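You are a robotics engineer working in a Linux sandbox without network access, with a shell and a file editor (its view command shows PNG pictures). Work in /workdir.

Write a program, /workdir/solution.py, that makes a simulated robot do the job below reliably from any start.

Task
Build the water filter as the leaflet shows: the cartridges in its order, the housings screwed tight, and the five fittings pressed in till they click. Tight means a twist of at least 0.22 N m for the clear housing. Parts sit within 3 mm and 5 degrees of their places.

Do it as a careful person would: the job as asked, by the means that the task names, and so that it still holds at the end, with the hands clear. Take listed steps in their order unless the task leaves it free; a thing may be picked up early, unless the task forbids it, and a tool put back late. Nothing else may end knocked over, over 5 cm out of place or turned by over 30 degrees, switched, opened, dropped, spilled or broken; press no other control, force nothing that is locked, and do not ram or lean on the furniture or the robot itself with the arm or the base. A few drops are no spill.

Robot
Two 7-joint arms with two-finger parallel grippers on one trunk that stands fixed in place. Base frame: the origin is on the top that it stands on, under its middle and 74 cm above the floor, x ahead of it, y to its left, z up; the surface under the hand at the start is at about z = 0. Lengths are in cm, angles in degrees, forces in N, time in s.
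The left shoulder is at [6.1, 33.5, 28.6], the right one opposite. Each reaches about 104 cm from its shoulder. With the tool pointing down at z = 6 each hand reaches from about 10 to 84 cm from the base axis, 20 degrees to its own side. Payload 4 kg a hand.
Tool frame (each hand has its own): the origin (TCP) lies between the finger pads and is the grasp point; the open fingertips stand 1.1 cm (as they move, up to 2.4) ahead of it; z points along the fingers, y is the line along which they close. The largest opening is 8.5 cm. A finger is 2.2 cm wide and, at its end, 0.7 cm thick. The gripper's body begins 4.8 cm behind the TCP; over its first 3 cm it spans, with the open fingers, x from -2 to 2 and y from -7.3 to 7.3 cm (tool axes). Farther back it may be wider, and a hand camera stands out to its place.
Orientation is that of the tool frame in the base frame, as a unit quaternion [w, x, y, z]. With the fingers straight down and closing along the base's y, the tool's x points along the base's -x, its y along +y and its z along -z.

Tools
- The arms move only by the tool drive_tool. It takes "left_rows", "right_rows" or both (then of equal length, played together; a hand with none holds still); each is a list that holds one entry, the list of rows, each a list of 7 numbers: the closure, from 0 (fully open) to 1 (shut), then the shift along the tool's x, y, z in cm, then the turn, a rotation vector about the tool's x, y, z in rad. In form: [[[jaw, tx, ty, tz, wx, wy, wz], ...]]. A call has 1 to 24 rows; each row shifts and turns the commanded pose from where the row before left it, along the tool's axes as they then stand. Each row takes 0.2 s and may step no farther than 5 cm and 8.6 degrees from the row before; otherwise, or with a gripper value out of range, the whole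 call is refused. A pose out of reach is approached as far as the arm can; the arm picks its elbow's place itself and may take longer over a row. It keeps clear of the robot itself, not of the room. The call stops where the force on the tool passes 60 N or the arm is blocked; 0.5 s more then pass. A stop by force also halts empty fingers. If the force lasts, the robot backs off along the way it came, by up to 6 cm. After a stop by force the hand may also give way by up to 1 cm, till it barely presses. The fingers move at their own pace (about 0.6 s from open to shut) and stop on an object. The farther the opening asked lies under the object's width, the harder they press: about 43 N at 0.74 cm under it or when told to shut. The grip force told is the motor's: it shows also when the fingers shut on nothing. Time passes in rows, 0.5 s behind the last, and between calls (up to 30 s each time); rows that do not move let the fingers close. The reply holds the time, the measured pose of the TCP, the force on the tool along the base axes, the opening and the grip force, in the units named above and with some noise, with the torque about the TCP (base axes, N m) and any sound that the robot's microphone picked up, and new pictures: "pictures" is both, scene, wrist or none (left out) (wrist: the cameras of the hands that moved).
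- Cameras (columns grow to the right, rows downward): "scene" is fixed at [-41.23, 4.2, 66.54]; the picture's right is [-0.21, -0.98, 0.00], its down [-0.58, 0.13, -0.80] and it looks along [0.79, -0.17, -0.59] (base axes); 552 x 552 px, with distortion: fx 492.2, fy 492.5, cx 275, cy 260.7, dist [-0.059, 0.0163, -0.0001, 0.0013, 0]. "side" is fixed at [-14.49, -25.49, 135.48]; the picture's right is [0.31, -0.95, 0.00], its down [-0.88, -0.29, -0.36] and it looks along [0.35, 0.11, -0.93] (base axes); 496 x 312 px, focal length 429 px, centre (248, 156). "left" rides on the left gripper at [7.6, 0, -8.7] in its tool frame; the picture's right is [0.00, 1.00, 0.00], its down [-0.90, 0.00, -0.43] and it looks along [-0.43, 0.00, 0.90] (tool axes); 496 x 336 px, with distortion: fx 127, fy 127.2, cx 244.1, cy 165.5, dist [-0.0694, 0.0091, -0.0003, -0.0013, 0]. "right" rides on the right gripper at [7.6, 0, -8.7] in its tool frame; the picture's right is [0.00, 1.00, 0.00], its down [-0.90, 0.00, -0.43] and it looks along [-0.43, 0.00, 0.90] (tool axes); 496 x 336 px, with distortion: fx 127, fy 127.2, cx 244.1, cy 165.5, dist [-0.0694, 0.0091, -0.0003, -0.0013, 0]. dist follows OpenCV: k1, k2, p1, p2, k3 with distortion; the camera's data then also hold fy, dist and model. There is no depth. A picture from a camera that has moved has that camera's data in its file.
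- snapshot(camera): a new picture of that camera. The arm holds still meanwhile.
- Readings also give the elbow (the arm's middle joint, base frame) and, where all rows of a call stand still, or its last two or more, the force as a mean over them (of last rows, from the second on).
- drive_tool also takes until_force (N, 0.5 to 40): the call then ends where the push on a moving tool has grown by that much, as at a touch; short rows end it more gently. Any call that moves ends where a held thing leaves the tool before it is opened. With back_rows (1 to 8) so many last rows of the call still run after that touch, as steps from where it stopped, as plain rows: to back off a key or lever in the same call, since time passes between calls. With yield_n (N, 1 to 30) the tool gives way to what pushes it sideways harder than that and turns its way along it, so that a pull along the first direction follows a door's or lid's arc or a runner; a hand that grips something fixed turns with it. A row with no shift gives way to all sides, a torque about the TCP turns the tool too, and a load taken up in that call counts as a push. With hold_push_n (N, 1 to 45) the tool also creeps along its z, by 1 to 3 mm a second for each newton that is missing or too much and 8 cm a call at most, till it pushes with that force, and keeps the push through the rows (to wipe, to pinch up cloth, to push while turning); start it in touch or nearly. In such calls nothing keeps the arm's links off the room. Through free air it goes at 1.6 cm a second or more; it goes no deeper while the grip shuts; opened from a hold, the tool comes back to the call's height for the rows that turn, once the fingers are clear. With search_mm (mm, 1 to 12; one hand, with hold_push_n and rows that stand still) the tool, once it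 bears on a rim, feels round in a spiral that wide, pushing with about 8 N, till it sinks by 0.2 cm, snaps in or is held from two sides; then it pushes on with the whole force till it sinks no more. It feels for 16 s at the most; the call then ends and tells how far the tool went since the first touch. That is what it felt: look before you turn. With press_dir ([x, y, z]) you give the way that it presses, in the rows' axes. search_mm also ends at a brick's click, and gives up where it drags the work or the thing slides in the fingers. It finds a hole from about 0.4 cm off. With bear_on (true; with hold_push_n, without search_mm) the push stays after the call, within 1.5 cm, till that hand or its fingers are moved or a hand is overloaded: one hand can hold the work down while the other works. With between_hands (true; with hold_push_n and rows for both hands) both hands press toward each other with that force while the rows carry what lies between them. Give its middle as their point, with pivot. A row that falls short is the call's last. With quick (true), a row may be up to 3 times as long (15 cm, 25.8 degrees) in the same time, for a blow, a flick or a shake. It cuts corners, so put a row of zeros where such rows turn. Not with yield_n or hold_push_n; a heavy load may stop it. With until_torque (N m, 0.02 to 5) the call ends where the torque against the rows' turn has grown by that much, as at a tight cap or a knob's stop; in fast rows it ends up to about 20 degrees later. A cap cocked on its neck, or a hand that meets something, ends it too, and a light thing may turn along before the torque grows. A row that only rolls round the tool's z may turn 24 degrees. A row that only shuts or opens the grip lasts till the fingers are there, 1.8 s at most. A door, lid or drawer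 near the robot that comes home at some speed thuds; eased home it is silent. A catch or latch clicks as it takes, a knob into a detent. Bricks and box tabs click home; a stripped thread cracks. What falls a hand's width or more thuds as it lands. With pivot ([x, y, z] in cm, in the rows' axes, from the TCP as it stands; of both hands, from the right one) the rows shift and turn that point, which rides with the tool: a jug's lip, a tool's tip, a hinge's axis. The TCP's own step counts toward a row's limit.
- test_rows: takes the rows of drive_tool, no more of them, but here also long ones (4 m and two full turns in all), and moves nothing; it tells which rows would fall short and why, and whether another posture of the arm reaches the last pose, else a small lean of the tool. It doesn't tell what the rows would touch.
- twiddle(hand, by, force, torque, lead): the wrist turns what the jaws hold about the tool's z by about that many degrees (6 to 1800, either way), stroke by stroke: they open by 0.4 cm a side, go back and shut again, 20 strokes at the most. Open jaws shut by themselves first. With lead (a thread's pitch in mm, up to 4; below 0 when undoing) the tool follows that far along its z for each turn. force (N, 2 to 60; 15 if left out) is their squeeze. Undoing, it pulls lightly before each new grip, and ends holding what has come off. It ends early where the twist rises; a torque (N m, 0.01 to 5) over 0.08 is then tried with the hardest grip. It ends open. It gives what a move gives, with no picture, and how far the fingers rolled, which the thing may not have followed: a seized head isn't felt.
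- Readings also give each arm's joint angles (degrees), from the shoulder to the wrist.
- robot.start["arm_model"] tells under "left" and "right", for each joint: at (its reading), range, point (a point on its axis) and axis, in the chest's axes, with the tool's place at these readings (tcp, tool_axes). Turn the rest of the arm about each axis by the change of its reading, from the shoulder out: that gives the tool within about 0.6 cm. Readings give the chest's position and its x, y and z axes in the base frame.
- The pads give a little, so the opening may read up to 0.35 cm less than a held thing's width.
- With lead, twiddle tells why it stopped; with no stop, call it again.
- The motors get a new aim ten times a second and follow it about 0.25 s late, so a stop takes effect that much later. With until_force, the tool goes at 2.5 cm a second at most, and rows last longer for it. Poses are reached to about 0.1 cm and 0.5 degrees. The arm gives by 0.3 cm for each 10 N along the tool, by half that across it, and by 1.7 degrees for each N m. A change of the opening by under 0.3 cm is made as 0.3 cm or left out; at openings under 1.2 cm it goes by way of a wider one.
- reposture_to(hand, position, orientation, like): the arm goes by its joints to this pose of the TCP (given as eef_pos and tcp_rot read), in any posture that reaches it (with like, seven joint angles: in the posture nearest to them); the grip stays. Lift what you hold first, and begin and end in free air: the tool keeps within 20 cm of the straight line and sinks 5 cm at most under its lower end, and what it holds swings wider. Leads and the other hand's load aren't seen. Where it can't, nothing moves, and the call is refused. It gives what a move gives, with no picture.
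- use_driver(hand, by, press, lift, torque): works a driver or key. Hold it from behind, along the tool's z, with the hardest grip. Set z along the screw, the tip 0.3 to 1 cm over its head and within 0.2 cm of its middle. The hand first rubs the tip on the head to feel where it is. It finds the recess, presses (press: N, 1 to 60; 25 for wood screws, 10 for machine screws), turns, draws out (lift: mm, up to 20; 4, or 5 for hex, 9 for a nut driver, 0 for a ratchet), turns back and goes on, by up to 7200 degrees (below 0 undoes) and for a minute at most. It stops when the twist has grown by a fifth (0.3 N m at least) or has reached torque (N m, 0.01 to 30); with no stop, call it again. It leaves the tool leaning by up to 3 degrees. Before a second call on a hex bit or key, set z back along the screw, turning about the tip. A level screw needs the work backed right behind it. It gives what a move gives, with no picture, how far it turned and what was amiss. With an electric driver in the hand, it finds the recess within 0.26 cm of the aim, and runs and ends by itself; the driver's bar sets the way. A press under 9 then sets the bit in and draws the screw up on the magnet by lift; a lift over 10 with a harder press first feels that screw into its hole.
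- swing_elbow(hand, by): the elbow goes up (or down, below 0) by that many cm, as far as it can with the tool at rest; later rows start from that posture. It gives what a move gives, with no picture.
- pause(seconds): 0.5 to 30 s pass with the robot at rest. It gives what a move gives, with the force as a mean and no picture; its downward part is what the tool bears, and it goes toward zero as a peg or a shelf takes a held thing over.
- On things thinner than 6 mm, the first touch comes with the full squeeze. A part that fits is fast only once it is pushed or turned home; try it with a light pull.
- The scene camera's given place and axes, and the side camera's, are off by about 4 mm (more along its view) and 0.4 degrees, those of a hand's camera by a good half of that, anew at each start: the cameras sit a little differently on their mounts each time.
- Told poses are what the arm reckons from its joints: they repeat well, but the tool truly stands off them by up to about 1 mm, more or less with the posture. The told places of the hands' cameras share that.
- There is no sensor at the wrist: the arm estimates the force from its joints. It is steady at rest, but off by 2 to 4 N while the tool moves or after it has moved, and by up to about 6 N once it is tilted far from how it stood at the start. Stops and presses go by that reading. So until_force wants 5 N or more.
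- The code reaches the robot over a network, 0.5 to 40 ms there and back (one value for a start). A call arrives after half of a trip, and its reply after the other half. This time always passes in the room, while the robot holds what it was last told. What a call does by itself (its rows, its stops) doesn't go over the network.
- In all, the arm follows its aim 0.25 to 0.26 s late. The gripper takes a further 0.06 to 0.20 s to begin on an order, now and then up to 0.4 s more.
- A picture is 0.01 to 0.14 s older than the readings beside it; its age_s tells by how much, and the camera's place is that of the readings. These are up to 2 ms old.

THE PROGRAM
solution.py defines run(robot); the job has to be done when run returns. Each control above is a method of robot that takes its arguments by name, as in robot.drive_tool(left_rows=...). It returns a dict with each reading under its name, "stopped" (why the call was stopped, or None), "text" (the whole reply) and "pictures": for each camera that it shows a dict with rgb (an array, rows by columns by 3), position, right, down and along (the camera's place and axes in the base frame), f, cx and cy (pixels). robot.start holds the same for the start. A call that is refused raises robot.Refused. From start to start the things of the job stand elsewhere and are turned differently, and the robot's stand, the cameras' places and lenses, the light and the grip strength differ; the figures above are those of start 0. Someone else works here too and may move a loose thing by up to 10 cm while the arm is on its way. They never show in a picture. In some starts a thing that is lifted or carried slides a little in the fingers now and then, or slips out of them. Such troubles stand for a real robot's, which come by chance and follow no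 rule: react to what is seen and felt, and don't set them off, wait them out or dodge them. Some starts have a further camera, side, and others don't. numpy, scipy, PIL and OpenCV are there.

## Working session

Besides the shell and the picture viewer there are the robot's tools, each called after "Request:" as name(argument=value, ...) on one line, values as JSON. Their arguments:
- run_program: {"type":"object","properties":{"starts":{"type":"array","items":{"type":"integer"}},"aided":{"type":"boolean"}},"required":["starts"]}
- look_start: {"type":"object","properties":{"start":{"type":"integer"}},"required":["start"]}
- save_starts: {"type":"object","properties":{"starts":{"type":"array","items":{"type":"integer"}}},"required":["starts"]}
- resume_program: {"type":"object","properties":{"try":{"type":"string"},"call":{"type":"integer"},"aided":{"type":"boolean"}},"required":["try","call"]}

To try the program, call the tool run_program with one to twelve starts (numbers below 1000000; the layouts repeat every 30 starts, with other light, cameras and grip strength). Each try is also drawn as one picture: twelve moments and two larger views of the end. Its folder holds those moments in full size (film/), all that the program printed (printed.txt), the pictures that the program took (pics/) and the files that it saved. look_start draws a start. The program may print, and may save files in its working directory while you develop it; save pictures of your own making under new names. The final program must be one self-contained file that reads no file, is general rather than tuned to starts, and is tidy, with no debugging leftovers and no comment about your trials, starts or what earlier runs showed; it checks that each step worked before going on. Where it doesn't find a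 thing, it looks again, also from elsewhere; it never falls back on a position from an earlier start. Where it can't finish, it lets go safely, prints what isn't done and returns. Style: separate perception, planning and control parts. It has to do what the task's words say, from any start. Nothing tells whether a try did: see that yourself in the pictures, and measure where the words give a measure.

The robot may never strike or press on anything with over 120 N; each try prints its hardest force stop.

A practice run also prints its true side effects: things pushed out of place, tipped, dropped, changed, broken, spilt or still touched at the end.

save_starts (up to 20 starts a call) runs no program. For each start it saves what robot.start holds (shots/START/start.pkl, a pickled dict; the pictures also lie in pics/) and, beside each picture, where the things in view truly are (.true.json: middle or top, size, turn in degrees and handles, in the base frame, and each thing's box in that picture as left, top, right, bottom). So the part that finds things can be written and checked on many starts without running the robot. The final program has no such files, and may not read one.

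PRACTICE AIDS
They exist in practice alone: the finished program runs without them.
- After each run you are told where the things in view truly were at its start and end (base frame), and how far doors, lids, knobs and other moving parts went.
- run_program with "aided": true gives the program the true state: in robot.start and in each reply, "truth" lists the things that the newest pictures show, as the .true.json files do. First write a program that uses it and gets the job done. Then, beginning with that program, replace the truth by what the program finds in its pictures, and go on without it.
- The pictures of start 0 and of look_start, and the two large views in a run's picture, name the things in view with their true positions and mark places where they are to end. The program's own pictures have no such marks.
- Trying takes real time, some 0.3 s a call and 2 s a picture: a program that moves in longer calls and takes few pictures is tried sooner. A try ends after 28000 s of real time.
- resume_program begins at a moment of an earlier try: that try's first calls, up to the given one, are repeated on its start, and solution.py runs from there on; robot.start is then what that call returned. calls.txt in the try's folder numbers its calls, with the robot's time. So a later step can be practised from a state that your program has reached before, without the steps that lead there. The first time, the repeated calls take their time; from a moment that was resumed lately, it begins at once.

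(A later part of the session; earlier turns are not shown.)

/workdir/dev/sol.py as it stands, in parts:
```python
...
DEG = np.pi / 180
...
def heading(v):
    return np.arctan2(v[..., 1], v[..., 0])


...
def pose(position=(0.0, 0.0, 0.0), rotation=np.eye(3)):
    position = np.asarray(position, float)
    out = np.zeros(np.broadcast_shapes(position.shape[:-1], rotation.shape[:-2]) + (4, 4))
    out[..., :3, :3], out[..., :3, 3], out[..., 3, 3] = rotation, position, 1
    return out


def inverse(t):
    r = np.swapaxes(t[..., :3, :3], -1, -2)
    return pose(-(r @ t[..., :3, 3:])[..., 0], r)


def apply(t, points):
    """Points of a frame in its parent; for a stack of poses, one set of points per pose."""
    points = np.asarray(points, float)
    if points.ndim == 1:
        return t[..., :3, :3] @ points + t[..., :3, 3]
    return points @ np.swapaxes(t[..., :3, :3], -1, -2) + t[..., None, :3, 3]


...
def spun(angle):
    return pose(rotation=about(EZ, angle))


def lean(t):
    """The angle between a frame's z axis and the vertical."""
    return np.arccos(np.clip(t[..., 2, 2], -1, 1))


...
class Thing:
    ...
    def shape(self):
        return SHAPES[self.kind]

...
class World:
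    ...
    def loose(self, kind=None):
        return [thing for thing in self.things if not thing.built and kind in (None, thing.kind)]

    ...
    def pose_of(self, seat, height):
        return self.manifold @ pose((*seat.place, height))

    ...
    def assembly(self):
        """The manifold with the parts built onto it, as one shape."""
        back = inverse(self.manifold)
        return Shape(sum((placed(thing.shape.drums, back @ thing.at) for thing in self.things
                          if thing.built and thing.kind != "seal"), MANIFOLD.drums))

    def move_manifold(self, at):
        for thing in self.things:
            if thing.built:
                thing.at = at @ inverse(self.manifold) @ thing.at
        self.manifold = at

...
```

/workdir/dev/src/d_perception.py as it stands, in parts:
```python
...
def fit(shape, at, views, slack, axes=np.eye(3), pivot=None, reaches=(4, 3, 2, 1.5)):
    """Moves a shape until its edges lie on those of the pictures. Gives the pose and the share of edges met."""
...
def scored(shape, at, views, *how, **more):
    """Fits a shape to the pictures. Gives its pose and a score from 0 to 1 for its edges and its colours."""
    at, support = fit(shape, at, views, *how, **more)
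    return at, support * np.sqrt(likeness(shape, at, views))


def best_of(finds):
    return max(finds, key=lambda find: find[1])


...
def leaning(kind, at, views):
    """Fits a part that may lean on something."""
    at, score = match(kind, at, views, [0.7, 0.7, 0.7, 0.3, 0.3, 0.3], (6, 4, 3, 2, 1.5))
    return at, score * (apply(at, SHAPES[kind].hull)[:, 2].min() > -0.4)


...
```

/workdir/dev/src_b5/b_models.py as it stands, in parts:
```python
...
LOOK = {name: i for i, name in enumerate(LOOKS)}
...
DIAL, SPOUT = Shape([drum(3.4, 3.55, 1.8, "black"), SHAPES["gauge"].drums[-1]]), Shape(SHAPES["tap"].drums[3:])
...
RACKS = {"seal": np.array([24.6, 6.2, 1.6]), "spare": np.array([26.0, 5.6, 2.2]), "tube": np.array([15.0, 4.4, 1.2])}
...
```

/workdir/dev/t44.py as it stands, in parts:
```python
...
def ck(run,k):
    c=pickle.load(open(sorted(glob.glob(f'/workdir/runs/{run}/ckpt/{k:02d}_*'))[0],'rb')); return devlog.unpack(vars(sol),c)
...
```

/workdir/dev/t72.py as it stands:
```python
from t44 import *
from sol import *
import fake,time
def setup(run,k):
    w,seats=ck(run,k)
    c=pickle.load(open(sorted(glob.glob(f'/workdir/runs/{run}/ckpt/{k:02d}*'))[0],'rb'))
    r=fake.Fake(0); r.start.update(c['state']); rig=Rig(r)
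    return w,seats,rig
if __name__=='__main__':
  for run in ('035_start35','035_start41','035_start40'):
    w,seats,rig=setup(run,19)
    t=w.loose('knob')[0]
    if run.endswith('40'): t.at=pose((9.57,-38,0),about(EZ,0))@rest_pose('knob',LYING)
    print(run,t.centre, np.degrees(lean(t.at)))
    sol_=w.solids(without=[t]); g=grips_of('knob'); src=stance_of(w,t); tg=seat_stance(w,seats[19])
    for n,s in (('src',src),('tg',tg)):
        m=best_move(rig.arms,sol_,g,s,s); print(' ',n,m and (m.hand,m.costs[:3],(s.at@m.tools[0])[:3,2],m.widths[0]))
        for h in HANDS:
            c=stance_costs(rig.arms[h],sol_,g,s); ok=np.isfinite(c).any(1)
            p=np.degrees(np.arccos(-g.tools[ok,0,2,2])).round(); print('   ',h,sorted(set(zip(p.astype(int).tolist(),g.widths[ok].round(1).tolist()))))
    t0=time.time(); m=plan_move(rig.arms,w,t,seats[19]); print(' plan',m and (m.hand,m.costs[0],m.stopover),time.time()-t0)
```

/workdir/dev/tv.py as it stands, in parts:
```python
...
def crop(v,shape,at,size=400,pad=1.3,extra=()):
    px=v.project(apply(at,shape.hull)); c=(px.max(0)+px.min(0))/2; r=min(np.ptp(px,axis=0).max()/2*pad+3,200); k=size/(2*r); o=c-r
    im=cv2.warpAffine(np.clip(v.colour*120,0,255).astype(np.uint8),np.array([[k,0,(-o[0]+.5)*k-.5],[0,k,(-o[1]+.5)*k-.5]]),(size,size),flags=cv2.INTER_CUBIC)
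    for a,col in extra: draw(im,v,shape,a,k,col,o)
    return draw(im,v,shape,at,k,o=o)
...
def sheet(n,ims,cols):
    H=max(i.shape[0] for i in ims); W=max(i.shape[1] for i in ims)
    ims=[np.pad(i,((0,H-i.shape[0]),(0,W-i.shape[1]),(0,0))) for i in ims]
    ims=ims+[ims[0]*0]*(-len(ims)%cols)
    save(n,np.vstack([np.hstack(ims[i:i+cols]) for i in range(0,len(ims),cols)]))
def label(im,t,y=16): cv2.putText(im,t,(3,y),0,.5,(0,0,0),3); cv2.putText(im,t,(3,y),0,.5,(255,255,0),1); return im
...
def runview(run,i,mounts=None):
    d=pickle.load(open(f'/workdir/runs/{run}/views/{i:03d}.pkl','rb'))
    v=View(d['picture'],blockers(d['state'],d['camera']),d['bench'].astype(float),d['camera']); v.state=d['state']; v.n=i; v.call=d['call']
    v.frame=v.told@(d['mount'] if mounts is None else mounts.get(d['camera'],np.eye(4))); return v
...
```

View /workdir/v/a.png

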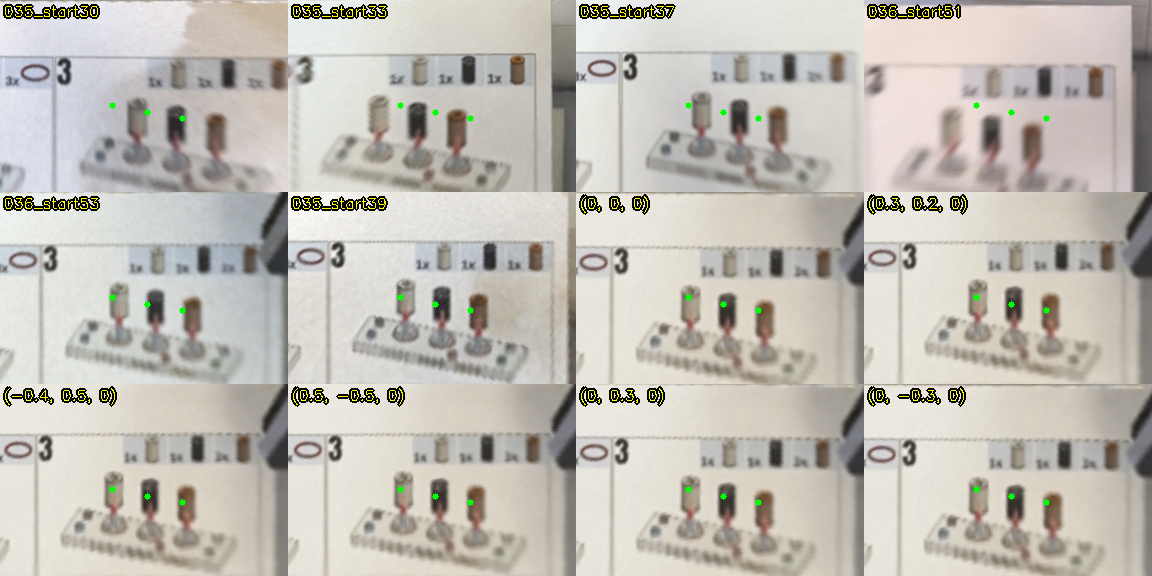

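```bash
cd /workdir/dev; ./lg 039_start65 45 300 s | cut -c1-150 | grep -v "^in hand\|press push\|hop \|remedy\|mouth\|lined\|entered" | head -110; ./lg 039_start65 222 250 | cut -c1-130; grep -h "manifold support" ../runs/039_*/log.txt | awk '{print $3}' | sort -n | awk '{a[NR]=$1} END{print NR, a[int(NR*.01)],a[int(NR*.03)],a[int(NR*.05)],a[int(NR*.1)],a[int(NR*.25)],a[int(NR*.5)]}'
```

```text
locate seal score 0.51 newest 0.46 lean 0 at [43.47 16.03 1.85] moved [-0.25 0.01 0. ]
leaning 0.71 lean 1 TAKEN
locate seal score 0.71 newest 0.69 lean 1 at [43.59 16.07 2.17] moved [0.12 0.04 0.32]
take seal left cost 7.3 pitch 0 width 0.65 open 2.2 via None
grasp width 0.68 of 0.65 error [-0.06 -0.05 0.36] force [1.5 -1.8 1.7] grip 47.4
#57 l n4 t114 p[22.21,5.53,10.57] F[1.2,-0.9,1.2] w0.0 !r4 the held thing left the tool
PRINT the seal of socket 1: the left arm was stopped on its way: !r4 the held thing left the tool
locate seal score 0.26 newest 0.23 lean 0 at [39.46 8.02 0.25] moved [-0.03 -0.19 0. ]
leaning 0.54 lean 13 TAKEN
locate seal score 0.54 newest 0.59 lean 13 at [39.42 8.04 1.31] moved [-0.04 0.01 1.07]
leaning 0.56 lean 20
locate seal score 0.55 newest 0.67 lean 19 at [39.29 8.05 1.32] moved [-0.13 0.02 0.01]
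take seal left cost 4.6 pitch 0 width 0.65 open 2.2 via None
grasp width 0.00 of 0.65 error [-0.02 0.06 -0.03] force [-0.2 1. 1.1] grip 38.5
PRINT the seal of socket 1: the grip missed
locate seal score 0.83 newest 0.75 lean 19 at [39.27 8.13 1.32] moved [-0.02 0.08 0. ]
leaning 0.71 lean 17
locate seal score 0.74 newest 0.66 lean 17 at [39.32 8.18 1.29] moved [0.04 0.05 -0.03]
take seal left cost 4.6 pitch 0 width 0.65 open 2.2 via None
grasp width 0.00 of 0.65 error [-0.01 -0.04 -0.05] force [0.8 0.9 1.1] grip 38.7
PRINT the seal of socket 1: the grip missed
leaning 0.71 lean 18
locate seal score 0.75 newest 0.72 lean 18 at [39.39 8.28 1.31] moved [0.07 0.11 0.02]
drag from [38.04 6.35 1.24] to [36.39 3.49 1.24] tips 0.57 force [-1.2 -1.1 2.1]
leaning 0.70 lean 17 TAKEN
locate seal score 0.70 newest 0.69 lean 17 at [39.36 7.66 1.33] moved [0.96 1.09 0.02]
locate seal score 0.82 newest 0.74 lean 17 at [39.42 7.61 1.33] moved [0.06 -0.04 0. ]
leaning 0.66 lean 17
locate seal score 0.66 newest 0.59 lean 17 at [39.39 7.68 1.27] moved [-0.02 0.06 -0.06]
take seal left cost 3.9 pitch 0 width 0.65 open 2.2 via None
grasp width 0.00 of 0.65 error [-0.13 -0.01 -0.02] force [0.4 1.3 1.2] grip 38.4
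PRINT the seal of socket 1: the grip missed
locate seal score 0.88 newest 0.80 lean 17 at [39.56 7.73 1.27] moved [0.17 0.05 0. ]
leaning 0.65 lean 18
locate seal score 0.60 newest 0.60 lean 18 at [39.6 7.86 1.17] moved [0.04 0.12 -0.11]
take seal left cost 4.2 pitch 0 width 0.65 open 2.2 via None
grasp width 0.68 of 0.65 error [-0.01 0. 0.03] force [1. -0.4 1.5] grip 47.5
down [0.09 0.06 4.55] force [0. -0.4 0.3] tips 4.55
#137 l n14 {uf7.0} t208 p[28.32,0.92,6.75] F[-0.9,-1.1,1.2] w5.2 !r9 touch; the commanded pose now lies on the row's line,as far along as the tool got
#154 l n14 {uf7.0} t228 p[28.3,0.91,5.37] F[-0.1,0.0,2.6] w5.15 !r14 touch; the commanded pose now lies on the row's line,as far along as the tool got
#158 l n1 t231 p[28.21,0.99,5.45] F[-0.2,-0.3,0.6] w5.15 !r1 the held thing left the tool
inspect seal score 0.46 off [0.08 0.05 0. ] lean 0.0
SEAT 1 the seal of socket 2 call 165 t 238 cpu 35
locate seal score 0.51 newest 0.47 lean 0 at [46.69 -1.69 1.85] moved [-0.04 -0.01 0. ]
leaning 0.69 lean 1
locate seal score 0.51 newest 0.54 lean 0 at [46.6 -1.63 1.85] moved [-0.1 0.06 0. ]
take seal left cost 7.3 pitch 0 width 0.65 open 2.2 via None
#173 l n5 {uf5} t246 p[44.12,-2.33,3.99] F[-1.1,-1.2,0.8] w2.24 !r5 touch; the commanded pose now lies on the row's line,as far along as the tool got
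grasp width 0.65 of 0.65 error [0.05 -0.08 0.06] force [-0.2 -1.6 0.8] grip 46.6
down [-0.06 0.04 4.81] force [-0.5 0.1 1.3] tips 4.55
#192 l n14 {uf7.0} t267 p[28.24,-7.92,7.01] F[0.7,-0.5,2.5] w5.2 !r8 touch; the commanded pose now lies on the row's line,as far along as the tool got
#202 l n1 t274 p[28.18,-7.8,5.36] F[0.1,-2.6,0.9] w5.2 !r1 the held thing left the tool
#214 l n1 t292 p[28.22,-7.92,5.43] F[0.0,-0.3,0.3] w5.04 !r1 the held thing left the tool
inspect seal score 0.41 off [0.03 -0.06 0. ] lean 0.0
SEAT 2 the seal of socket 3 call 221 t 298 cpu 37
locate seal score 0.34 newest 0.34 lean 0 at [46.32 7.37 1.85] moved [1.15 0.24 -0. ]
leaning 0.73 lean 16 TAKEN
locate seal score 0.73 newest 0.69 lean 16 at [46.36 7.33 1.61] moved [0.04 -0.03 -0.23]
leaning 0.71 lean 16
locate seal score 0.77 newest 0.70 lean 16 at [46.37 7.34 1.64] moved [0.01 0.01 0.02]
take seal left cost 10.2 pitch 12 width 0.65 open 2.2 via None
grasp width 0.00 of 0.65 error [0.04 -0.07 -0.01] force [-0.9 -0.8 0.1] grip 37.8
PRINT the seal of socket 3: the grip missed
locate seal score 0.77 newest 0.71 lean 16 at [46.34 7.33 1.64] moved [-0.03 -0.01 -0. ]
leaning 0.70 lean 16
locate seal score 0.75 newest 0.69 lean 16 at [46.3 7.33 1.61] moved [-0.04 0.01 -0.02]
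take seal left cost 10.0 pitch 12 width 0.65 open 2.2 via None
grasp width 0.00 of 0.65 error [0.06 -0.05 -0.07] force [0.8 -1.4 3. ] grip 37.8
PRINT the seal of socket 3: the grip missed
leaning 0.71 lean 16
locate seal score 0.76 newest 0.69 lean 16 at [46.42 7.41 1.58] moved [0.11 0.07 -0.04]
drag from [48.33 8.69 1.19] to [51.19 10.34 1.19] tips 0.66 force [1.3 0.6 1.4]
leaning 0.72 lean 20 TAKEN
locate seal score 0.72 newest 0.69 lean 20 at [47.08 7.7 1.51] moved [-1.05 -0.69 -0.06]
locate seal score 0.84 newest 0.76 lean 20 at [47.04 7.8 1.51] moved [-0.04 0.09 0. ]
leaning 0.68 lean 20
locate seal score 0.73 newest 0.57 lean 20 at [47.05 7.78 1.47] moved [0.01 -0.01 -0.04]
take seal left cost 11.7 pitch 24 width 0.65 open 2.2 via None
grasp width 0.00 of 0.65 error [-0.04 0.04 -0.06] force [0. -1.6 2.4] grip 38.8
PRINT the seal of socket 3: the grip missed
locate seal score 0.78 newest 0.71 lean 20 at [46.79 8.05 1.47] moved [-0.26 0.26 0. ]
leaning 0.74 lean 18
locate seal score 0.73 newest 0.70 lean 19 at [46.8 8.05 1.44] moved [0.01 0. -0.03]
take seal left cost 10.9 pitch 0 width 0.65 open 2.2 via None
grasp width 0.00 of 0.65 error [-0.09 0.01 0.01] force [0.6 -2. 0.9] grip 38.4
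PRINT the seal of socket 3: the grip missed
leaning 0.70 lean 21
locate seal score 0.58 newest 0.73 lean 21 at [46.6 8.31 1.62] moved [-0.21 0.26 0.17]
drag from [48.48 9.52 1.04] to [51.34 11.17 1.04] tips 0.66 force [0.9 1.5 4.1]
leaning 0.73 lean 21 TAKEN
locate seal score 0.73 newest 0.72 lean 21 at [47. 8.57 1.46] moved [-1.31 -0.72 -0.16]
locate seal score 0.63 newest 0.58 lean 21 at [47.04 8.49 1.46] moved [0.04 -0.08 0. ]
leaning 0.64 lean 22
locate seal score 0.61 newest 0.61 lean 22 at [47.09 8.61 1.65] moved [0.05 0.12 0.19]
take seal left cost 12.1 pitch 24 width 0.65 open 2.2 via None
#222 l n10 t301 p[40.46,1.13,7.6] F[0.6,-1.6,1.0] w2.21
#223 view 53 left
locate seal score 0.34 newest 0.34 lean 0 at [46.32 7.37 1.85] moved [1.15 0.24 -0. ]
#224 l n2 t302 p[46.28,4.71,8.43] F[0.2,-0.9,1.0] w2.21
#225 view 54 left
leaning 0.73 lean 16 TAKEN
locate seal score 0.73 newest 0.69 lean 16 at [46.36 7.33 1.61] moved [0.04 -0.03 -0.23]
#226 l n2 t304 p[46.72,5.17,8.52] F[-0.2,-2.0,0.6] w2.21
#227 view 55 left
leaning 0.71 lean 16
locate seal score 0.77 newest 0.70 lean 16 at [46.37 7.34 1.64] moved [0.01 0.01 0.02]
take seal left cost 10.2 pitch 12 width 0.65 open 2.2 via None
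#228 l n1 t305 p[46.87,5.14,8.24] F[0.1,-0.4,1.2] w2.21
#229 l n6 {uf8.0} t307 p[46.5,4.97,5.38] F[-0.4,-0.4,1.6] w2.21
#230 l n5 {uf8.0} t308 p[46.53,4.9,4.22] F[0.2,-1.1,0.2] w2.21
#231 l n1 t309 p[46.52,4.91,4.21] F[-0.9,-0.8,0.1] w0.0
grasp width 0.00 of 0.65 error [0.04 -0.07 -0.01] force [-0.9 -0.8 0.1] grip 37.8
#232 l n1 t310 p[46.51,4.91,4.21] F[-0.7,-0.7,0.2] w1.69
#233 l n3 t311 p[46.83,5.23,8.54] F[-0.3,-0.2,-0.3] w1.69
PRINT the seal of socket 3: the grip missed
#234 l n4 t313 p[47.56,13.78,8.81] F[-0.1,-1.2,0.0] w2.21
#235 view 56 left
locate seal score 0.77 newest 0.71 lean 16 at [46.34 7.33 1.64] moved [-0.03 -0.01 -0. ]
#236 l n4 t315 p[46.1,5.65,8.62] F[0.1,-0.9,-0.2] w2.21
#237 view 57 left
leaning 0.70 lean 16
locate seal score 0.75 newest 0.69 lean 16 at [46.3 7.33 1.61] moved [-0.04 0.01 -0.02]
take seal left cost 10.0 pitch 12 width 0.65 open 2.2 via None
#238 l n1 t316 p[46.16,5.68,8.31] F[-0.4,0.1,0.1] w2.21
#239 l n6 {uf8.0} t317 p[45.76,5.36,5.56] F[0.8,-1.3,0.2] w2.21
#240 l n5 {uf8.0} t319 p[45.79,5.09,4.41] F[-0.4,-1.5,-0.3] w2.21
#241 l n1 t320 p[45.81,5.17,4.45] F[0.8,-1.4,3.0] w0.0
grasp width 0.00 of 0.65 error [0.06 -0.05 -0.07] force [0.8 -1.4 3. ] grip 37.8
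#242 l n1 t321 p[45.77,5.16,4.36] F[0.2,-1.3,0.7] w1.69
#243 l n3 t322 p[46.25,5.85,8.64] F[1.0,-1.0,-0.8] w1.69
PRINT the seal of socket 3: the grip missed
#244 l n8 t324 p[39.15,10.16,7.44] F[0.2,-0.7,1.0] w1.69
#245 view 58 left
#246 l n5 t326 p[37.18,5.54,4.37] F[0.9,2.5,1.0] w1.69
#247 view 59 left
leaning 0.71 lean 16
locate seal score 0.76 newest 0.69 lean 16 at [46.42 7.41 1.58] moved [0.11 0.07 -0.04]
remedy raise_elbow left
#248 swing l n0 {'by': 3.8898845431612656} t329 p[37.23,5.55,4.34] F[1.1,0.9,1.2] w1.69
#249 l n7 t331 p[47.32,8.06,8.43] F[0.4,0.2,1.5] w0.0
#250 l n1 t332 p[47.36,8.18,8.07] F[0.5,1.4,1.5] w0.0
1078 0.21 0.26 0.29 0.32 0.41 0.52
```

```bash
cd /workdir/dev; cat > t93.py <<'P'
from t72 import *
run='039_start65'; w,seats=ck(run,2); t=w.loose('seal')[0]
vs=[runview(run,i) for i in (53,54,55,56,57,58,59)]
at=pose((46.3,7.3,1.4))
at,s=best_of(leaning('seal',at,vs) for _ in range(1)); print(at,s,np.degrees(lean(at)))
crown=apply(at,t.shape.a); print(crown[::2]); print(w.racks['seal'],RACKS['seal'])
sheet('a',[label(crop(v,t.shape,at,380,1.5),str(v.n)) for v in vs],4)
P
python3 t93.py; grep -n '"seal"' src/b_models.py src/d_perception.py; grep -n "def leaning" -A22 src/d_perception.py; grep -n "def tip_reach" -A6 src/c_robot.py
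```

```text
[[ 0.96 -0.03  0.27 46.3 ]
 [ 0.02  1.    0.05  7.35]
 [-0.27 -0.04  0.96  1.39]
 [ 0.    0.    0.    1.  ]] 0.6276477992715552 15.979351072327498
[[49.02  7.37  0.88]
 [48.21  9.32  1.02]
 [46.32 10.12  1.51]
 [44.46  9.3   2.08]
 [43.71  7.35  2.38]
 [44.52  5.4   2.25]
 [46.41  4.61  1.76]
 [48.28  5.42  1.19]]
[[-0.17 -0.98  0.   44.93]
 [ 0.98 -0.17  0.    6.93]
 [ 0.    0.    1.    0.  ]
 [ 0.    0.    0.    1.  ]] [24.6  6.2  1.6]
src/b_models.py:150:    "seal": Shape(pipe(2.75 * direction(np.arange(17) * np.pi / 8) + 0.25 * EZ, 0.25, "red")),
src/b_models.py:171:KIT = {"housing": 3, "tube": 3, "seal": 3, "orange": 1, "black": 1, "white": 1, "gauge": 1, "knob": 1, "plug": 1,
src/b_models.py:177:    "tube": [UPRIGHT, LYING], "seal": [UPRIGHT], "collar": [UPRIGHT, LYING],
src/b_models.py:184:STANDING = ("tube", "seal", "collar", *CARTRIDGES)
src/b_models.py:217:SEATED = {"seal": Shape(SHAPES["seal"].drums + [drum(0, SOCKET_TOP - PLATE_TOP, 2.4, "none")]),
src/b_models.py:239:    "seal": Fitting(SOCKET, PIN_TOP, 5.8, SOCKET_TOP + 0.2, PLATE_TOP, SOCKET_TOP + 0.15),
src/b_models.py:255:RACKS = {"seal": np.array([24.6, 6.2, 1.6]), "spare": np.array([26.0, 5.6, 2.2]), "tube": np.array([15.0, 4.4, 1.2])}
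src/d_perception.py:304:MARKS = {"tube": "blue", "seal": "red", "white": "white", "black": "black", "orange": "warm", "collar": "relief",
src/d_perception.py:506:        if name == "seal" and name not in known:
393:def leaning(kind, at, views):
394-    """Fits a part that may lean on something."""
395-    at, score = match(kind, at, views, [0.7, 0.7, 0.7, 0.3, 0.3, 0.3], (6, 4, 3, 2, 1.5))
396-    return at, score * (apply(at, SHAPES[kind].hull)[:, 2].min() > -0.4)
397-
398-
399-def propped(at, views):
400-    """The best fit for a tap whose body lies about here and whose spout may rest on something, and its score."""
401-    shape, body = SHAPES["tap"], apply(at, 2.4 * EZ)
402-    tilts, rolls = grid(np.array([93, 85, 77]) * DEG, np.arange(16) * np.pi / 8)
403-    guesses = pose(body, about(EZ, heading(at[:3, 2])) @ about(EY, tilts) @ about(EZ, rolls)) @ pose(-2.4 * EZ)
404-    guesses = guesses[apply(guesses, shape.hull)[..., 2].min(1) > body[2] - 1.9]
405-    finds = (scored(shape, guess, views, [0.5, 0.5, 0.05, 0.1, 0.1, 0.1], pivot=body)
406-             for guess in sorted(guesses, key=lambda guess: -likeness(shape, guess, views))[:4])
407-    return best_of((at, 0.375 * score * (1 + max(view.sees(apply(at, SPOUT.hull)).mean() for view in views)))
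408-                   for at, score in finds)
409-
410-
411-def grounded(at, views):
412-    """Fits a tap with its body on the bench, and its pipe too unless that rests on something."""
413-    shape, body = SHAPES["tap"], apply(at, 2.4 * EZ) * [1, 1, 0] + 1.27 * EZ
414-    at = pose(body, at[:3, :3]) @ pose(-2.4 * EZ)
415-    at = fit(shape, at, views, [0.5, 0.5, 0, 0.1, 0.1, 0.1], pivot=body, reaches=(6, 4, 3, 2, 1.5))[0]
6:def tip_reach(opening):
7-    """How far the fingertips stand ahead of the TCP."""
8-    return np.sqrt(5.7 ** 2 - (3.7 - (FULL_OPENING - opening) / 2) ** 2) - 3.24
9-
10-
11-def balls(xs, ys, zs, radius):
12-    points = np.stack(grid(xs, ys, zs), -1)
```

View /workdir/v/a.png

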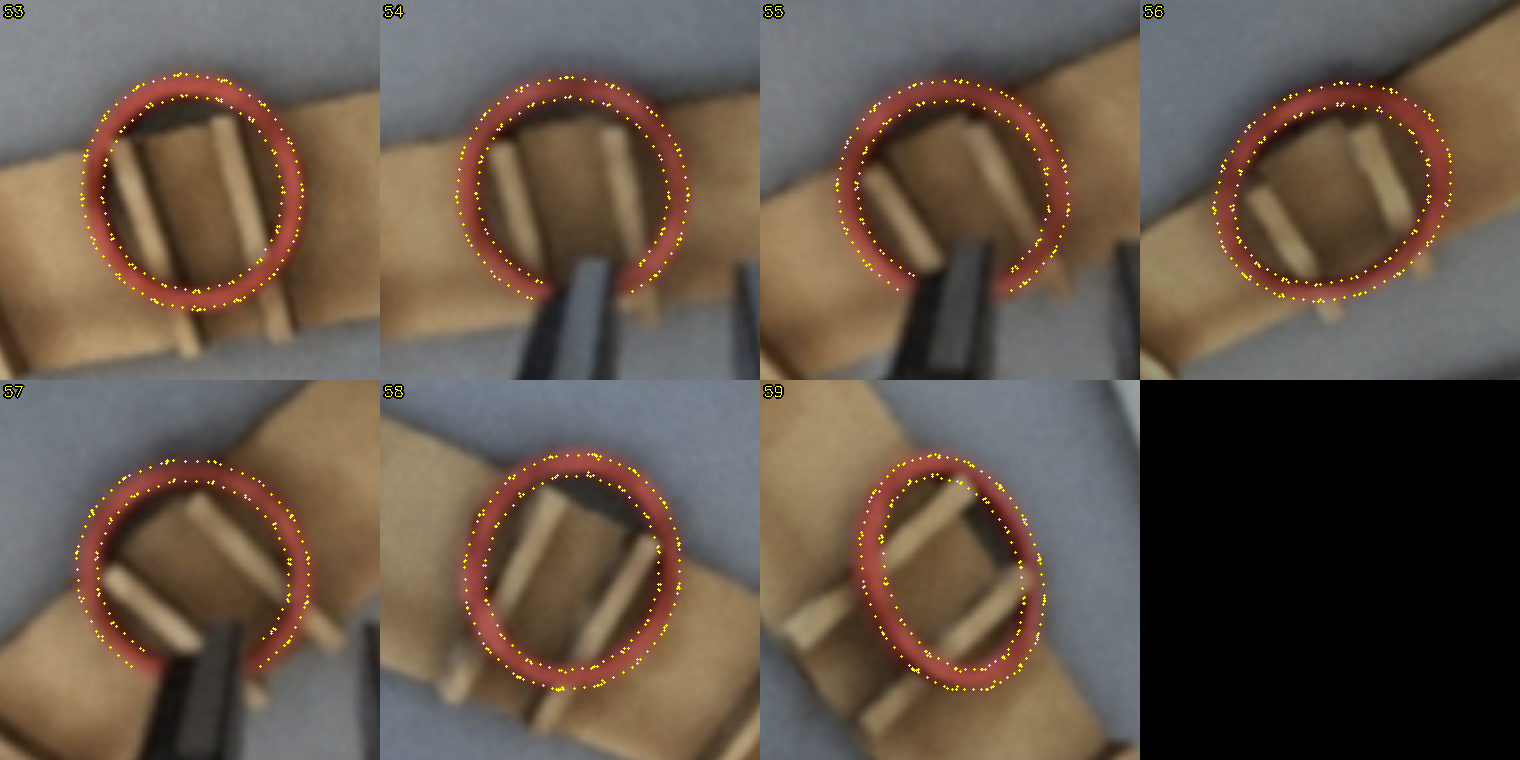

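```bash
cd /workdir/dev; for b in 035 036 039; do echo $b $(grep -h "FINAL tap" ../runs/${b}_*/log.txt | awk '{print $3}'); done; for s in 65 61 68; do echo == $s; awk '/SEAT 18/{f=1} /SEAT 19/{f=0} f' ../runs/039_start$s/log.txt | grep -n "face tap\|grasp\|press push\|inspect\|PRINT\|snap" | cut -c1-140 | tail -14; awk '/FINAL LOOK/{f=1} f' ../runs/039_start$s/log.txt | grep "view\|FINAL" | cut -c1-80 | tail -3; done; grep -n "SPOUT\|\"tap\"" src/b_models.py; grep -n "def facing" -A32 src/d_perception.py
```

```text
035
036 2.7 -0.7 -4.5 -1.5 -2.6 -0.4 1.2 -1.8 -4.1
039 -0.3 4.1 0.9 -6.6 1.2 -3.1 4.2 -1.1 -2.1 2.1
== 65
17:    grasp width 0.88 of 0.88 error [-0.07  0.04 -0.04] force [1.6 0.8 1.7] grip 47.9
54:    inspect tap score 0.25 off [-0.    0.    0.09] lean 0.9
55:    face tap off by 0.7
62:    grasp width 0.88 of 0.74 error [-0.05  0.07  0.03] force [0.  2.4 0.2] grip 48.4
72:    press push 0 off [0.05 0.02 0.11] w 1.27 clicks 0
74:    press push 7 off [0.04 0.03 0.1 ] w 1.27 clicks 0
76:    press push 15 off [0.01 0.04 0.08] w 1.27 clicks 0
78:    press push 25 off [0.   0.04 0.07] w 1.27 clicks 0
80:    press push 33 off [-0.05  0.01  0.05] w 1.27 clicks 0
81:  #1072 drive r n1  t1749 p[30.98, -23.72, 9.09] F[10.2, 3.2, 41.1] M0.36 w1.27 q[11, 47, -1, 100, -8, 77, -6] heard: snap 
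82:    press push 39 off [ 0.02  0.01 -0.03] w 1.27 clicks 1
90:    inspect tap score 0.19 off [ 0.  0. -0.] lean 1.4
95:    inspect tap score 0.26 off [ 0.    0.   -0.01] lean 0.9
  #1225 view 233 right eye [ 34.17 -24.33  23.31]
  #1227 view 234 right eye [ 31.96 -30.87  22.54]
FINAL tap -6.6 score 0.27
== 61
36:PRINT the tap: the fingers met something
78:PRINT the tap: the fingers met something
100:    grasp width 1.00 of 0.96 error [-0.04 -0.07  0.06] force [ 0.7  1.9 -2.2] grip 53.6
129:    grasp width 0.89 of 0.88 error [-0.06  0.05 -0.07] force [-2.6  0.6 -1.5] grip 53.8
169:    inspect tap score 0.28 off [-0.   -0.    0.09] lean 0.4
170:    face tap off by -0.8
177:    grasp width 0.89 of 0.74 error [ 0.01 -0.06 -0.07] force [-1.2  0.8 -0.4] grip 53.8
187:    press push 0 off [ 0.01 -0.02  0.1 ] w 1.37 clicks 0
189:    press push 5 off [-0.02 -0.03  0.09] w 1.37 clicks 0
191:    press push 12 off [-0.03 -0.04  0.08] w 1.37 clicks 0
193:    press push 20 off [-0.03 -0.07  0.06] w 1.37 clicks 0
194:  #1013 drive r n1  t1790 p[45.56, -23.14, 9.05] F[-2.5, 4.5, 24.5] M0.51 w1.37 q[35, 57, 11, 76, 14, 88, -152] heard: snap 
195:    press push 25 off [ 0.02 -0.   -0.07] w 1.37 clicks 1
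203:    inspect tap score 0.23 off [-0.  0. -0.] lean 1.2
  #1071 view 191 right eye [ 50.46 -25.58  24.19]
  #1073 view 192 right eye [ 42.45 -25.39  24.34]
FINAL tap 4.1 score 0.29
== 68
19:    grasp width 0.88 of 0.88 error [-0.01  0.03  0.03] force [ 1.8 -0.3 -0.6] grip 46.6
55:    inspect tap score 0.24 off [0.   0.   0.19] lean 0.5
56:    face tap off by -3.7
65:    grasp width 0.88 of 0.74 error [0.04 0.07 0.04] force [ 1.  -1.1 -1.3] grip 47.0
75:    press push 0 off [ 0.06 -0.01  0.09] w 1.28 clicks 0
77:    press push 7 off [0.04 0.01 0.08] w 1.28 clicks 0
79:    press push 15 off [ 0.04 -0.    0.07] w 1.28 clicks 0
80:  #910 drive r n1  t1495 p[30.2, -34.02, 9.09] F[9.4, -2.6, 26.1] M0.24 w1.28 q[-9, 46, -9, 104, 4, 76, -6] heard: snap 
81:    press push 24 off [ 0.1   0.03 -0.03] w 1.28 clicks 1
89:    inspect tap score 0.23 off [-0. -0. -0.] lean 0.3
  #1074 view 187 right eye [ 28.14 -36.72  24.44]
  #1076 view 188 right eye [ 34.77 -36.29  22.09]
FINAL tap 4.2 score 0.32
162:    "tap": tap_shape(1.22, 0.37),
168:DIAL, SPOUT = Shape([drum(3.4, 3.55, 1.8, "black"), SHAPES["gauge"].drums[-1]]), Shape(SHAPES["tap"].drums[3:])
170:         "tap": tap_shape(1.25, 0.44)}
172:       "connector": 1, "tap": 1, "collar": 3}
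181:    "knob": [UPRIGHT, (60, 0), LYING, HEAD_DOWN], "tap": [(95, 90), (95, -90), (78, 90), (78, -90)],
198:         "tap": (15.8, 1.8), "knob": (15.8, -3.8)}
199:PORT_LOOKS = {"gauge": "black", "connector": "blue", "plug": "red", "tap": "none", "knob": "green"}
248:FACES = {"gauge": 1, "knob": 5, "tap": 1}
480:def facing(kind, at, views):
481-    """The part's pose, turned about its axis to the way that the pictures show it to face."""
482-    if kind not in FACES or kind != "gauge" and lean(at) > 20 * DEG:
483-        return at
484-    if kind == "tap":
485-        finds = [scored(SPOUT, at @ spun(spin), views, [0.02, 0.02, 0.2, 0.05, 0.05, 0.2], pivot=at[:3, 3])
486-                 for spin in AROUND[::5]]
487-        return best_of(finds + [(finds[0][0], 1.15 * finds[0][1])])[0]
488-    wave, face = 0j, apply(at, SHAPES[kind].hull[-16:])
489-    for view in views:
490-        frontal = unit(view.eye - face.mean(0)) @ at[:3, 2]
491-        if frontal > 0.2 and view.sees(face).all():
492-            turn, clearness = (dial_turn if kind == "gauge" else corner_turn)(at, view)
493-            wave += frontal ** 6 * view.scale(face[0]) * clearness * np.exp(1j * FACES[kind] * turn)
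494-    return at @ spun(np.angle(wave) / FACES[kind])
495-
496-
497-def find_racks(plan, allowed, known):
498-    """The poses of the wooden racks, by name. A known one keeps its pose unless it shows clearly better nearby."""
499-    racks = dict(known)
500-    for name, size in RACKS.items():
501-        low, high = -size / 2, size / 2
502-        template = [patch("wood", size[2], box_points(low, high, 0.4), 1),
503-                    patch("wood", size[2], frame_points(low, high, 1.5, 0.4), -1)]
504-        if name == "tube" and name not in known:
505-            template += [patch("blue", z, PEGS.a[:, :2], 0.3) for z in (2.0, 5.0)]
506-        if name == "seal" and name not in known:
507-            template.append(patch("red", size[2], box_points(low, high, 0.4), 4))
508-        scores, angles = plan.best(template, np.arange(0, 180, 2) * DEG)
509-        free, least = allowed.copy(), 0.42
510-        for taken in racks.keys() - {name}:
511-            free &= ~plan.within(racks[taken], -RACKS[taken] / 2 - 1, RACKS[taken] / 2 + 1)
512-        if name in known:
```

```bash
cd /workdir/dev; sed -n 135,146p src/b_models.py; cat > t94.py <<'P'
from t72 import *
import re,os
def final(run):
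    log=open(f'/workdir/runs/{run}/log.txt').read().split('FINAL LOOK')[1]
    ids=[int(x) for x in re.findall(r' view (\d+) ',log)]
    w,seats=ck(run,19); vs=[runview(run,i) for i in ids]
    w.move_manifold(fit(w.assembly(),w.manifold,vs,[.5,.5,0,0,0,.02],reaches=(5,3,1.5))[0])
    return w,seats,vs
if __name__=='__main__':
  tiles=[]
  for run in sys.argv[1:]:
    w,seats,vs=final(run); h=w.pose_of(seats[18],3.0); out=[]
    for group in ([vs[-1]],[vs[-2]],vs[-2:],vs):
        at,q=best_of(scored(SPOUT,h@spun(a*DEG),group,[0.02,0.02,0.1,0.02,0.02,0.2],pivot=h[:3,3]) for a in (-10,-5,0,5,10))
        out.append(f"{np.degrees(heading((inverse(h)@at)[:3,0])):.1f}/{q:.2f}/l{np.degrees(lean(at)):.1f}")
        if group==vs[-2:]: best=at
    print(run,out)
    for v in vs[-2:]:
        tiles+= [label(crop(v,SPOUT,h,380,1.2),run[-2:]+' zero'),label(crop(v,SPOUT,best,380,1.2),'fit')]
  sheet('a',tiles,4)
P
python3 t94.py 039_start65 039_start61 039_start68
```

```text
        return points[keep], normals[keep], behind[keep], ahead[keep]


def cartridge_shape(side, ends):
    return Shape([drum(0, 7.2, 1.92, side, ends, bore=0.78, inside="black" if ends == "soot" else "dim")])


def tap_shape(body, tube):
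    bend = [(2.2 - 2.2 * np.cos(a), 0, 11.5 + 1.5 * np.sin(a)) for a in np.linspace(0, np.pi, 5)]
    return Shape([drum(0, 1.2, 0.48, "chrome"), drum(1.2, 3.6, body, "chrome")]
                 + pipe([(0, 0, 3.6)] + bend + [(4.4, 0, 10.4)], tube, "steel"))

039_start65 ['10.1/0.40/l1.0', '-1.8/0.30/l0.2', '-2.4/0.28/l1.0', '-5.3/0.25/l0.2']
039_start61 ['-2.9/0.33/l0.9', '0.3/0.24/l1.2', '3.8/0.29/l1.1', '2.9/0.19/l1.0']
039_start68 ['-2.6/0.37/l1.0', '3.5/0.39/l0.8', '1.4/0.23/l0.3', '0.6/0.17/l0.1']
```

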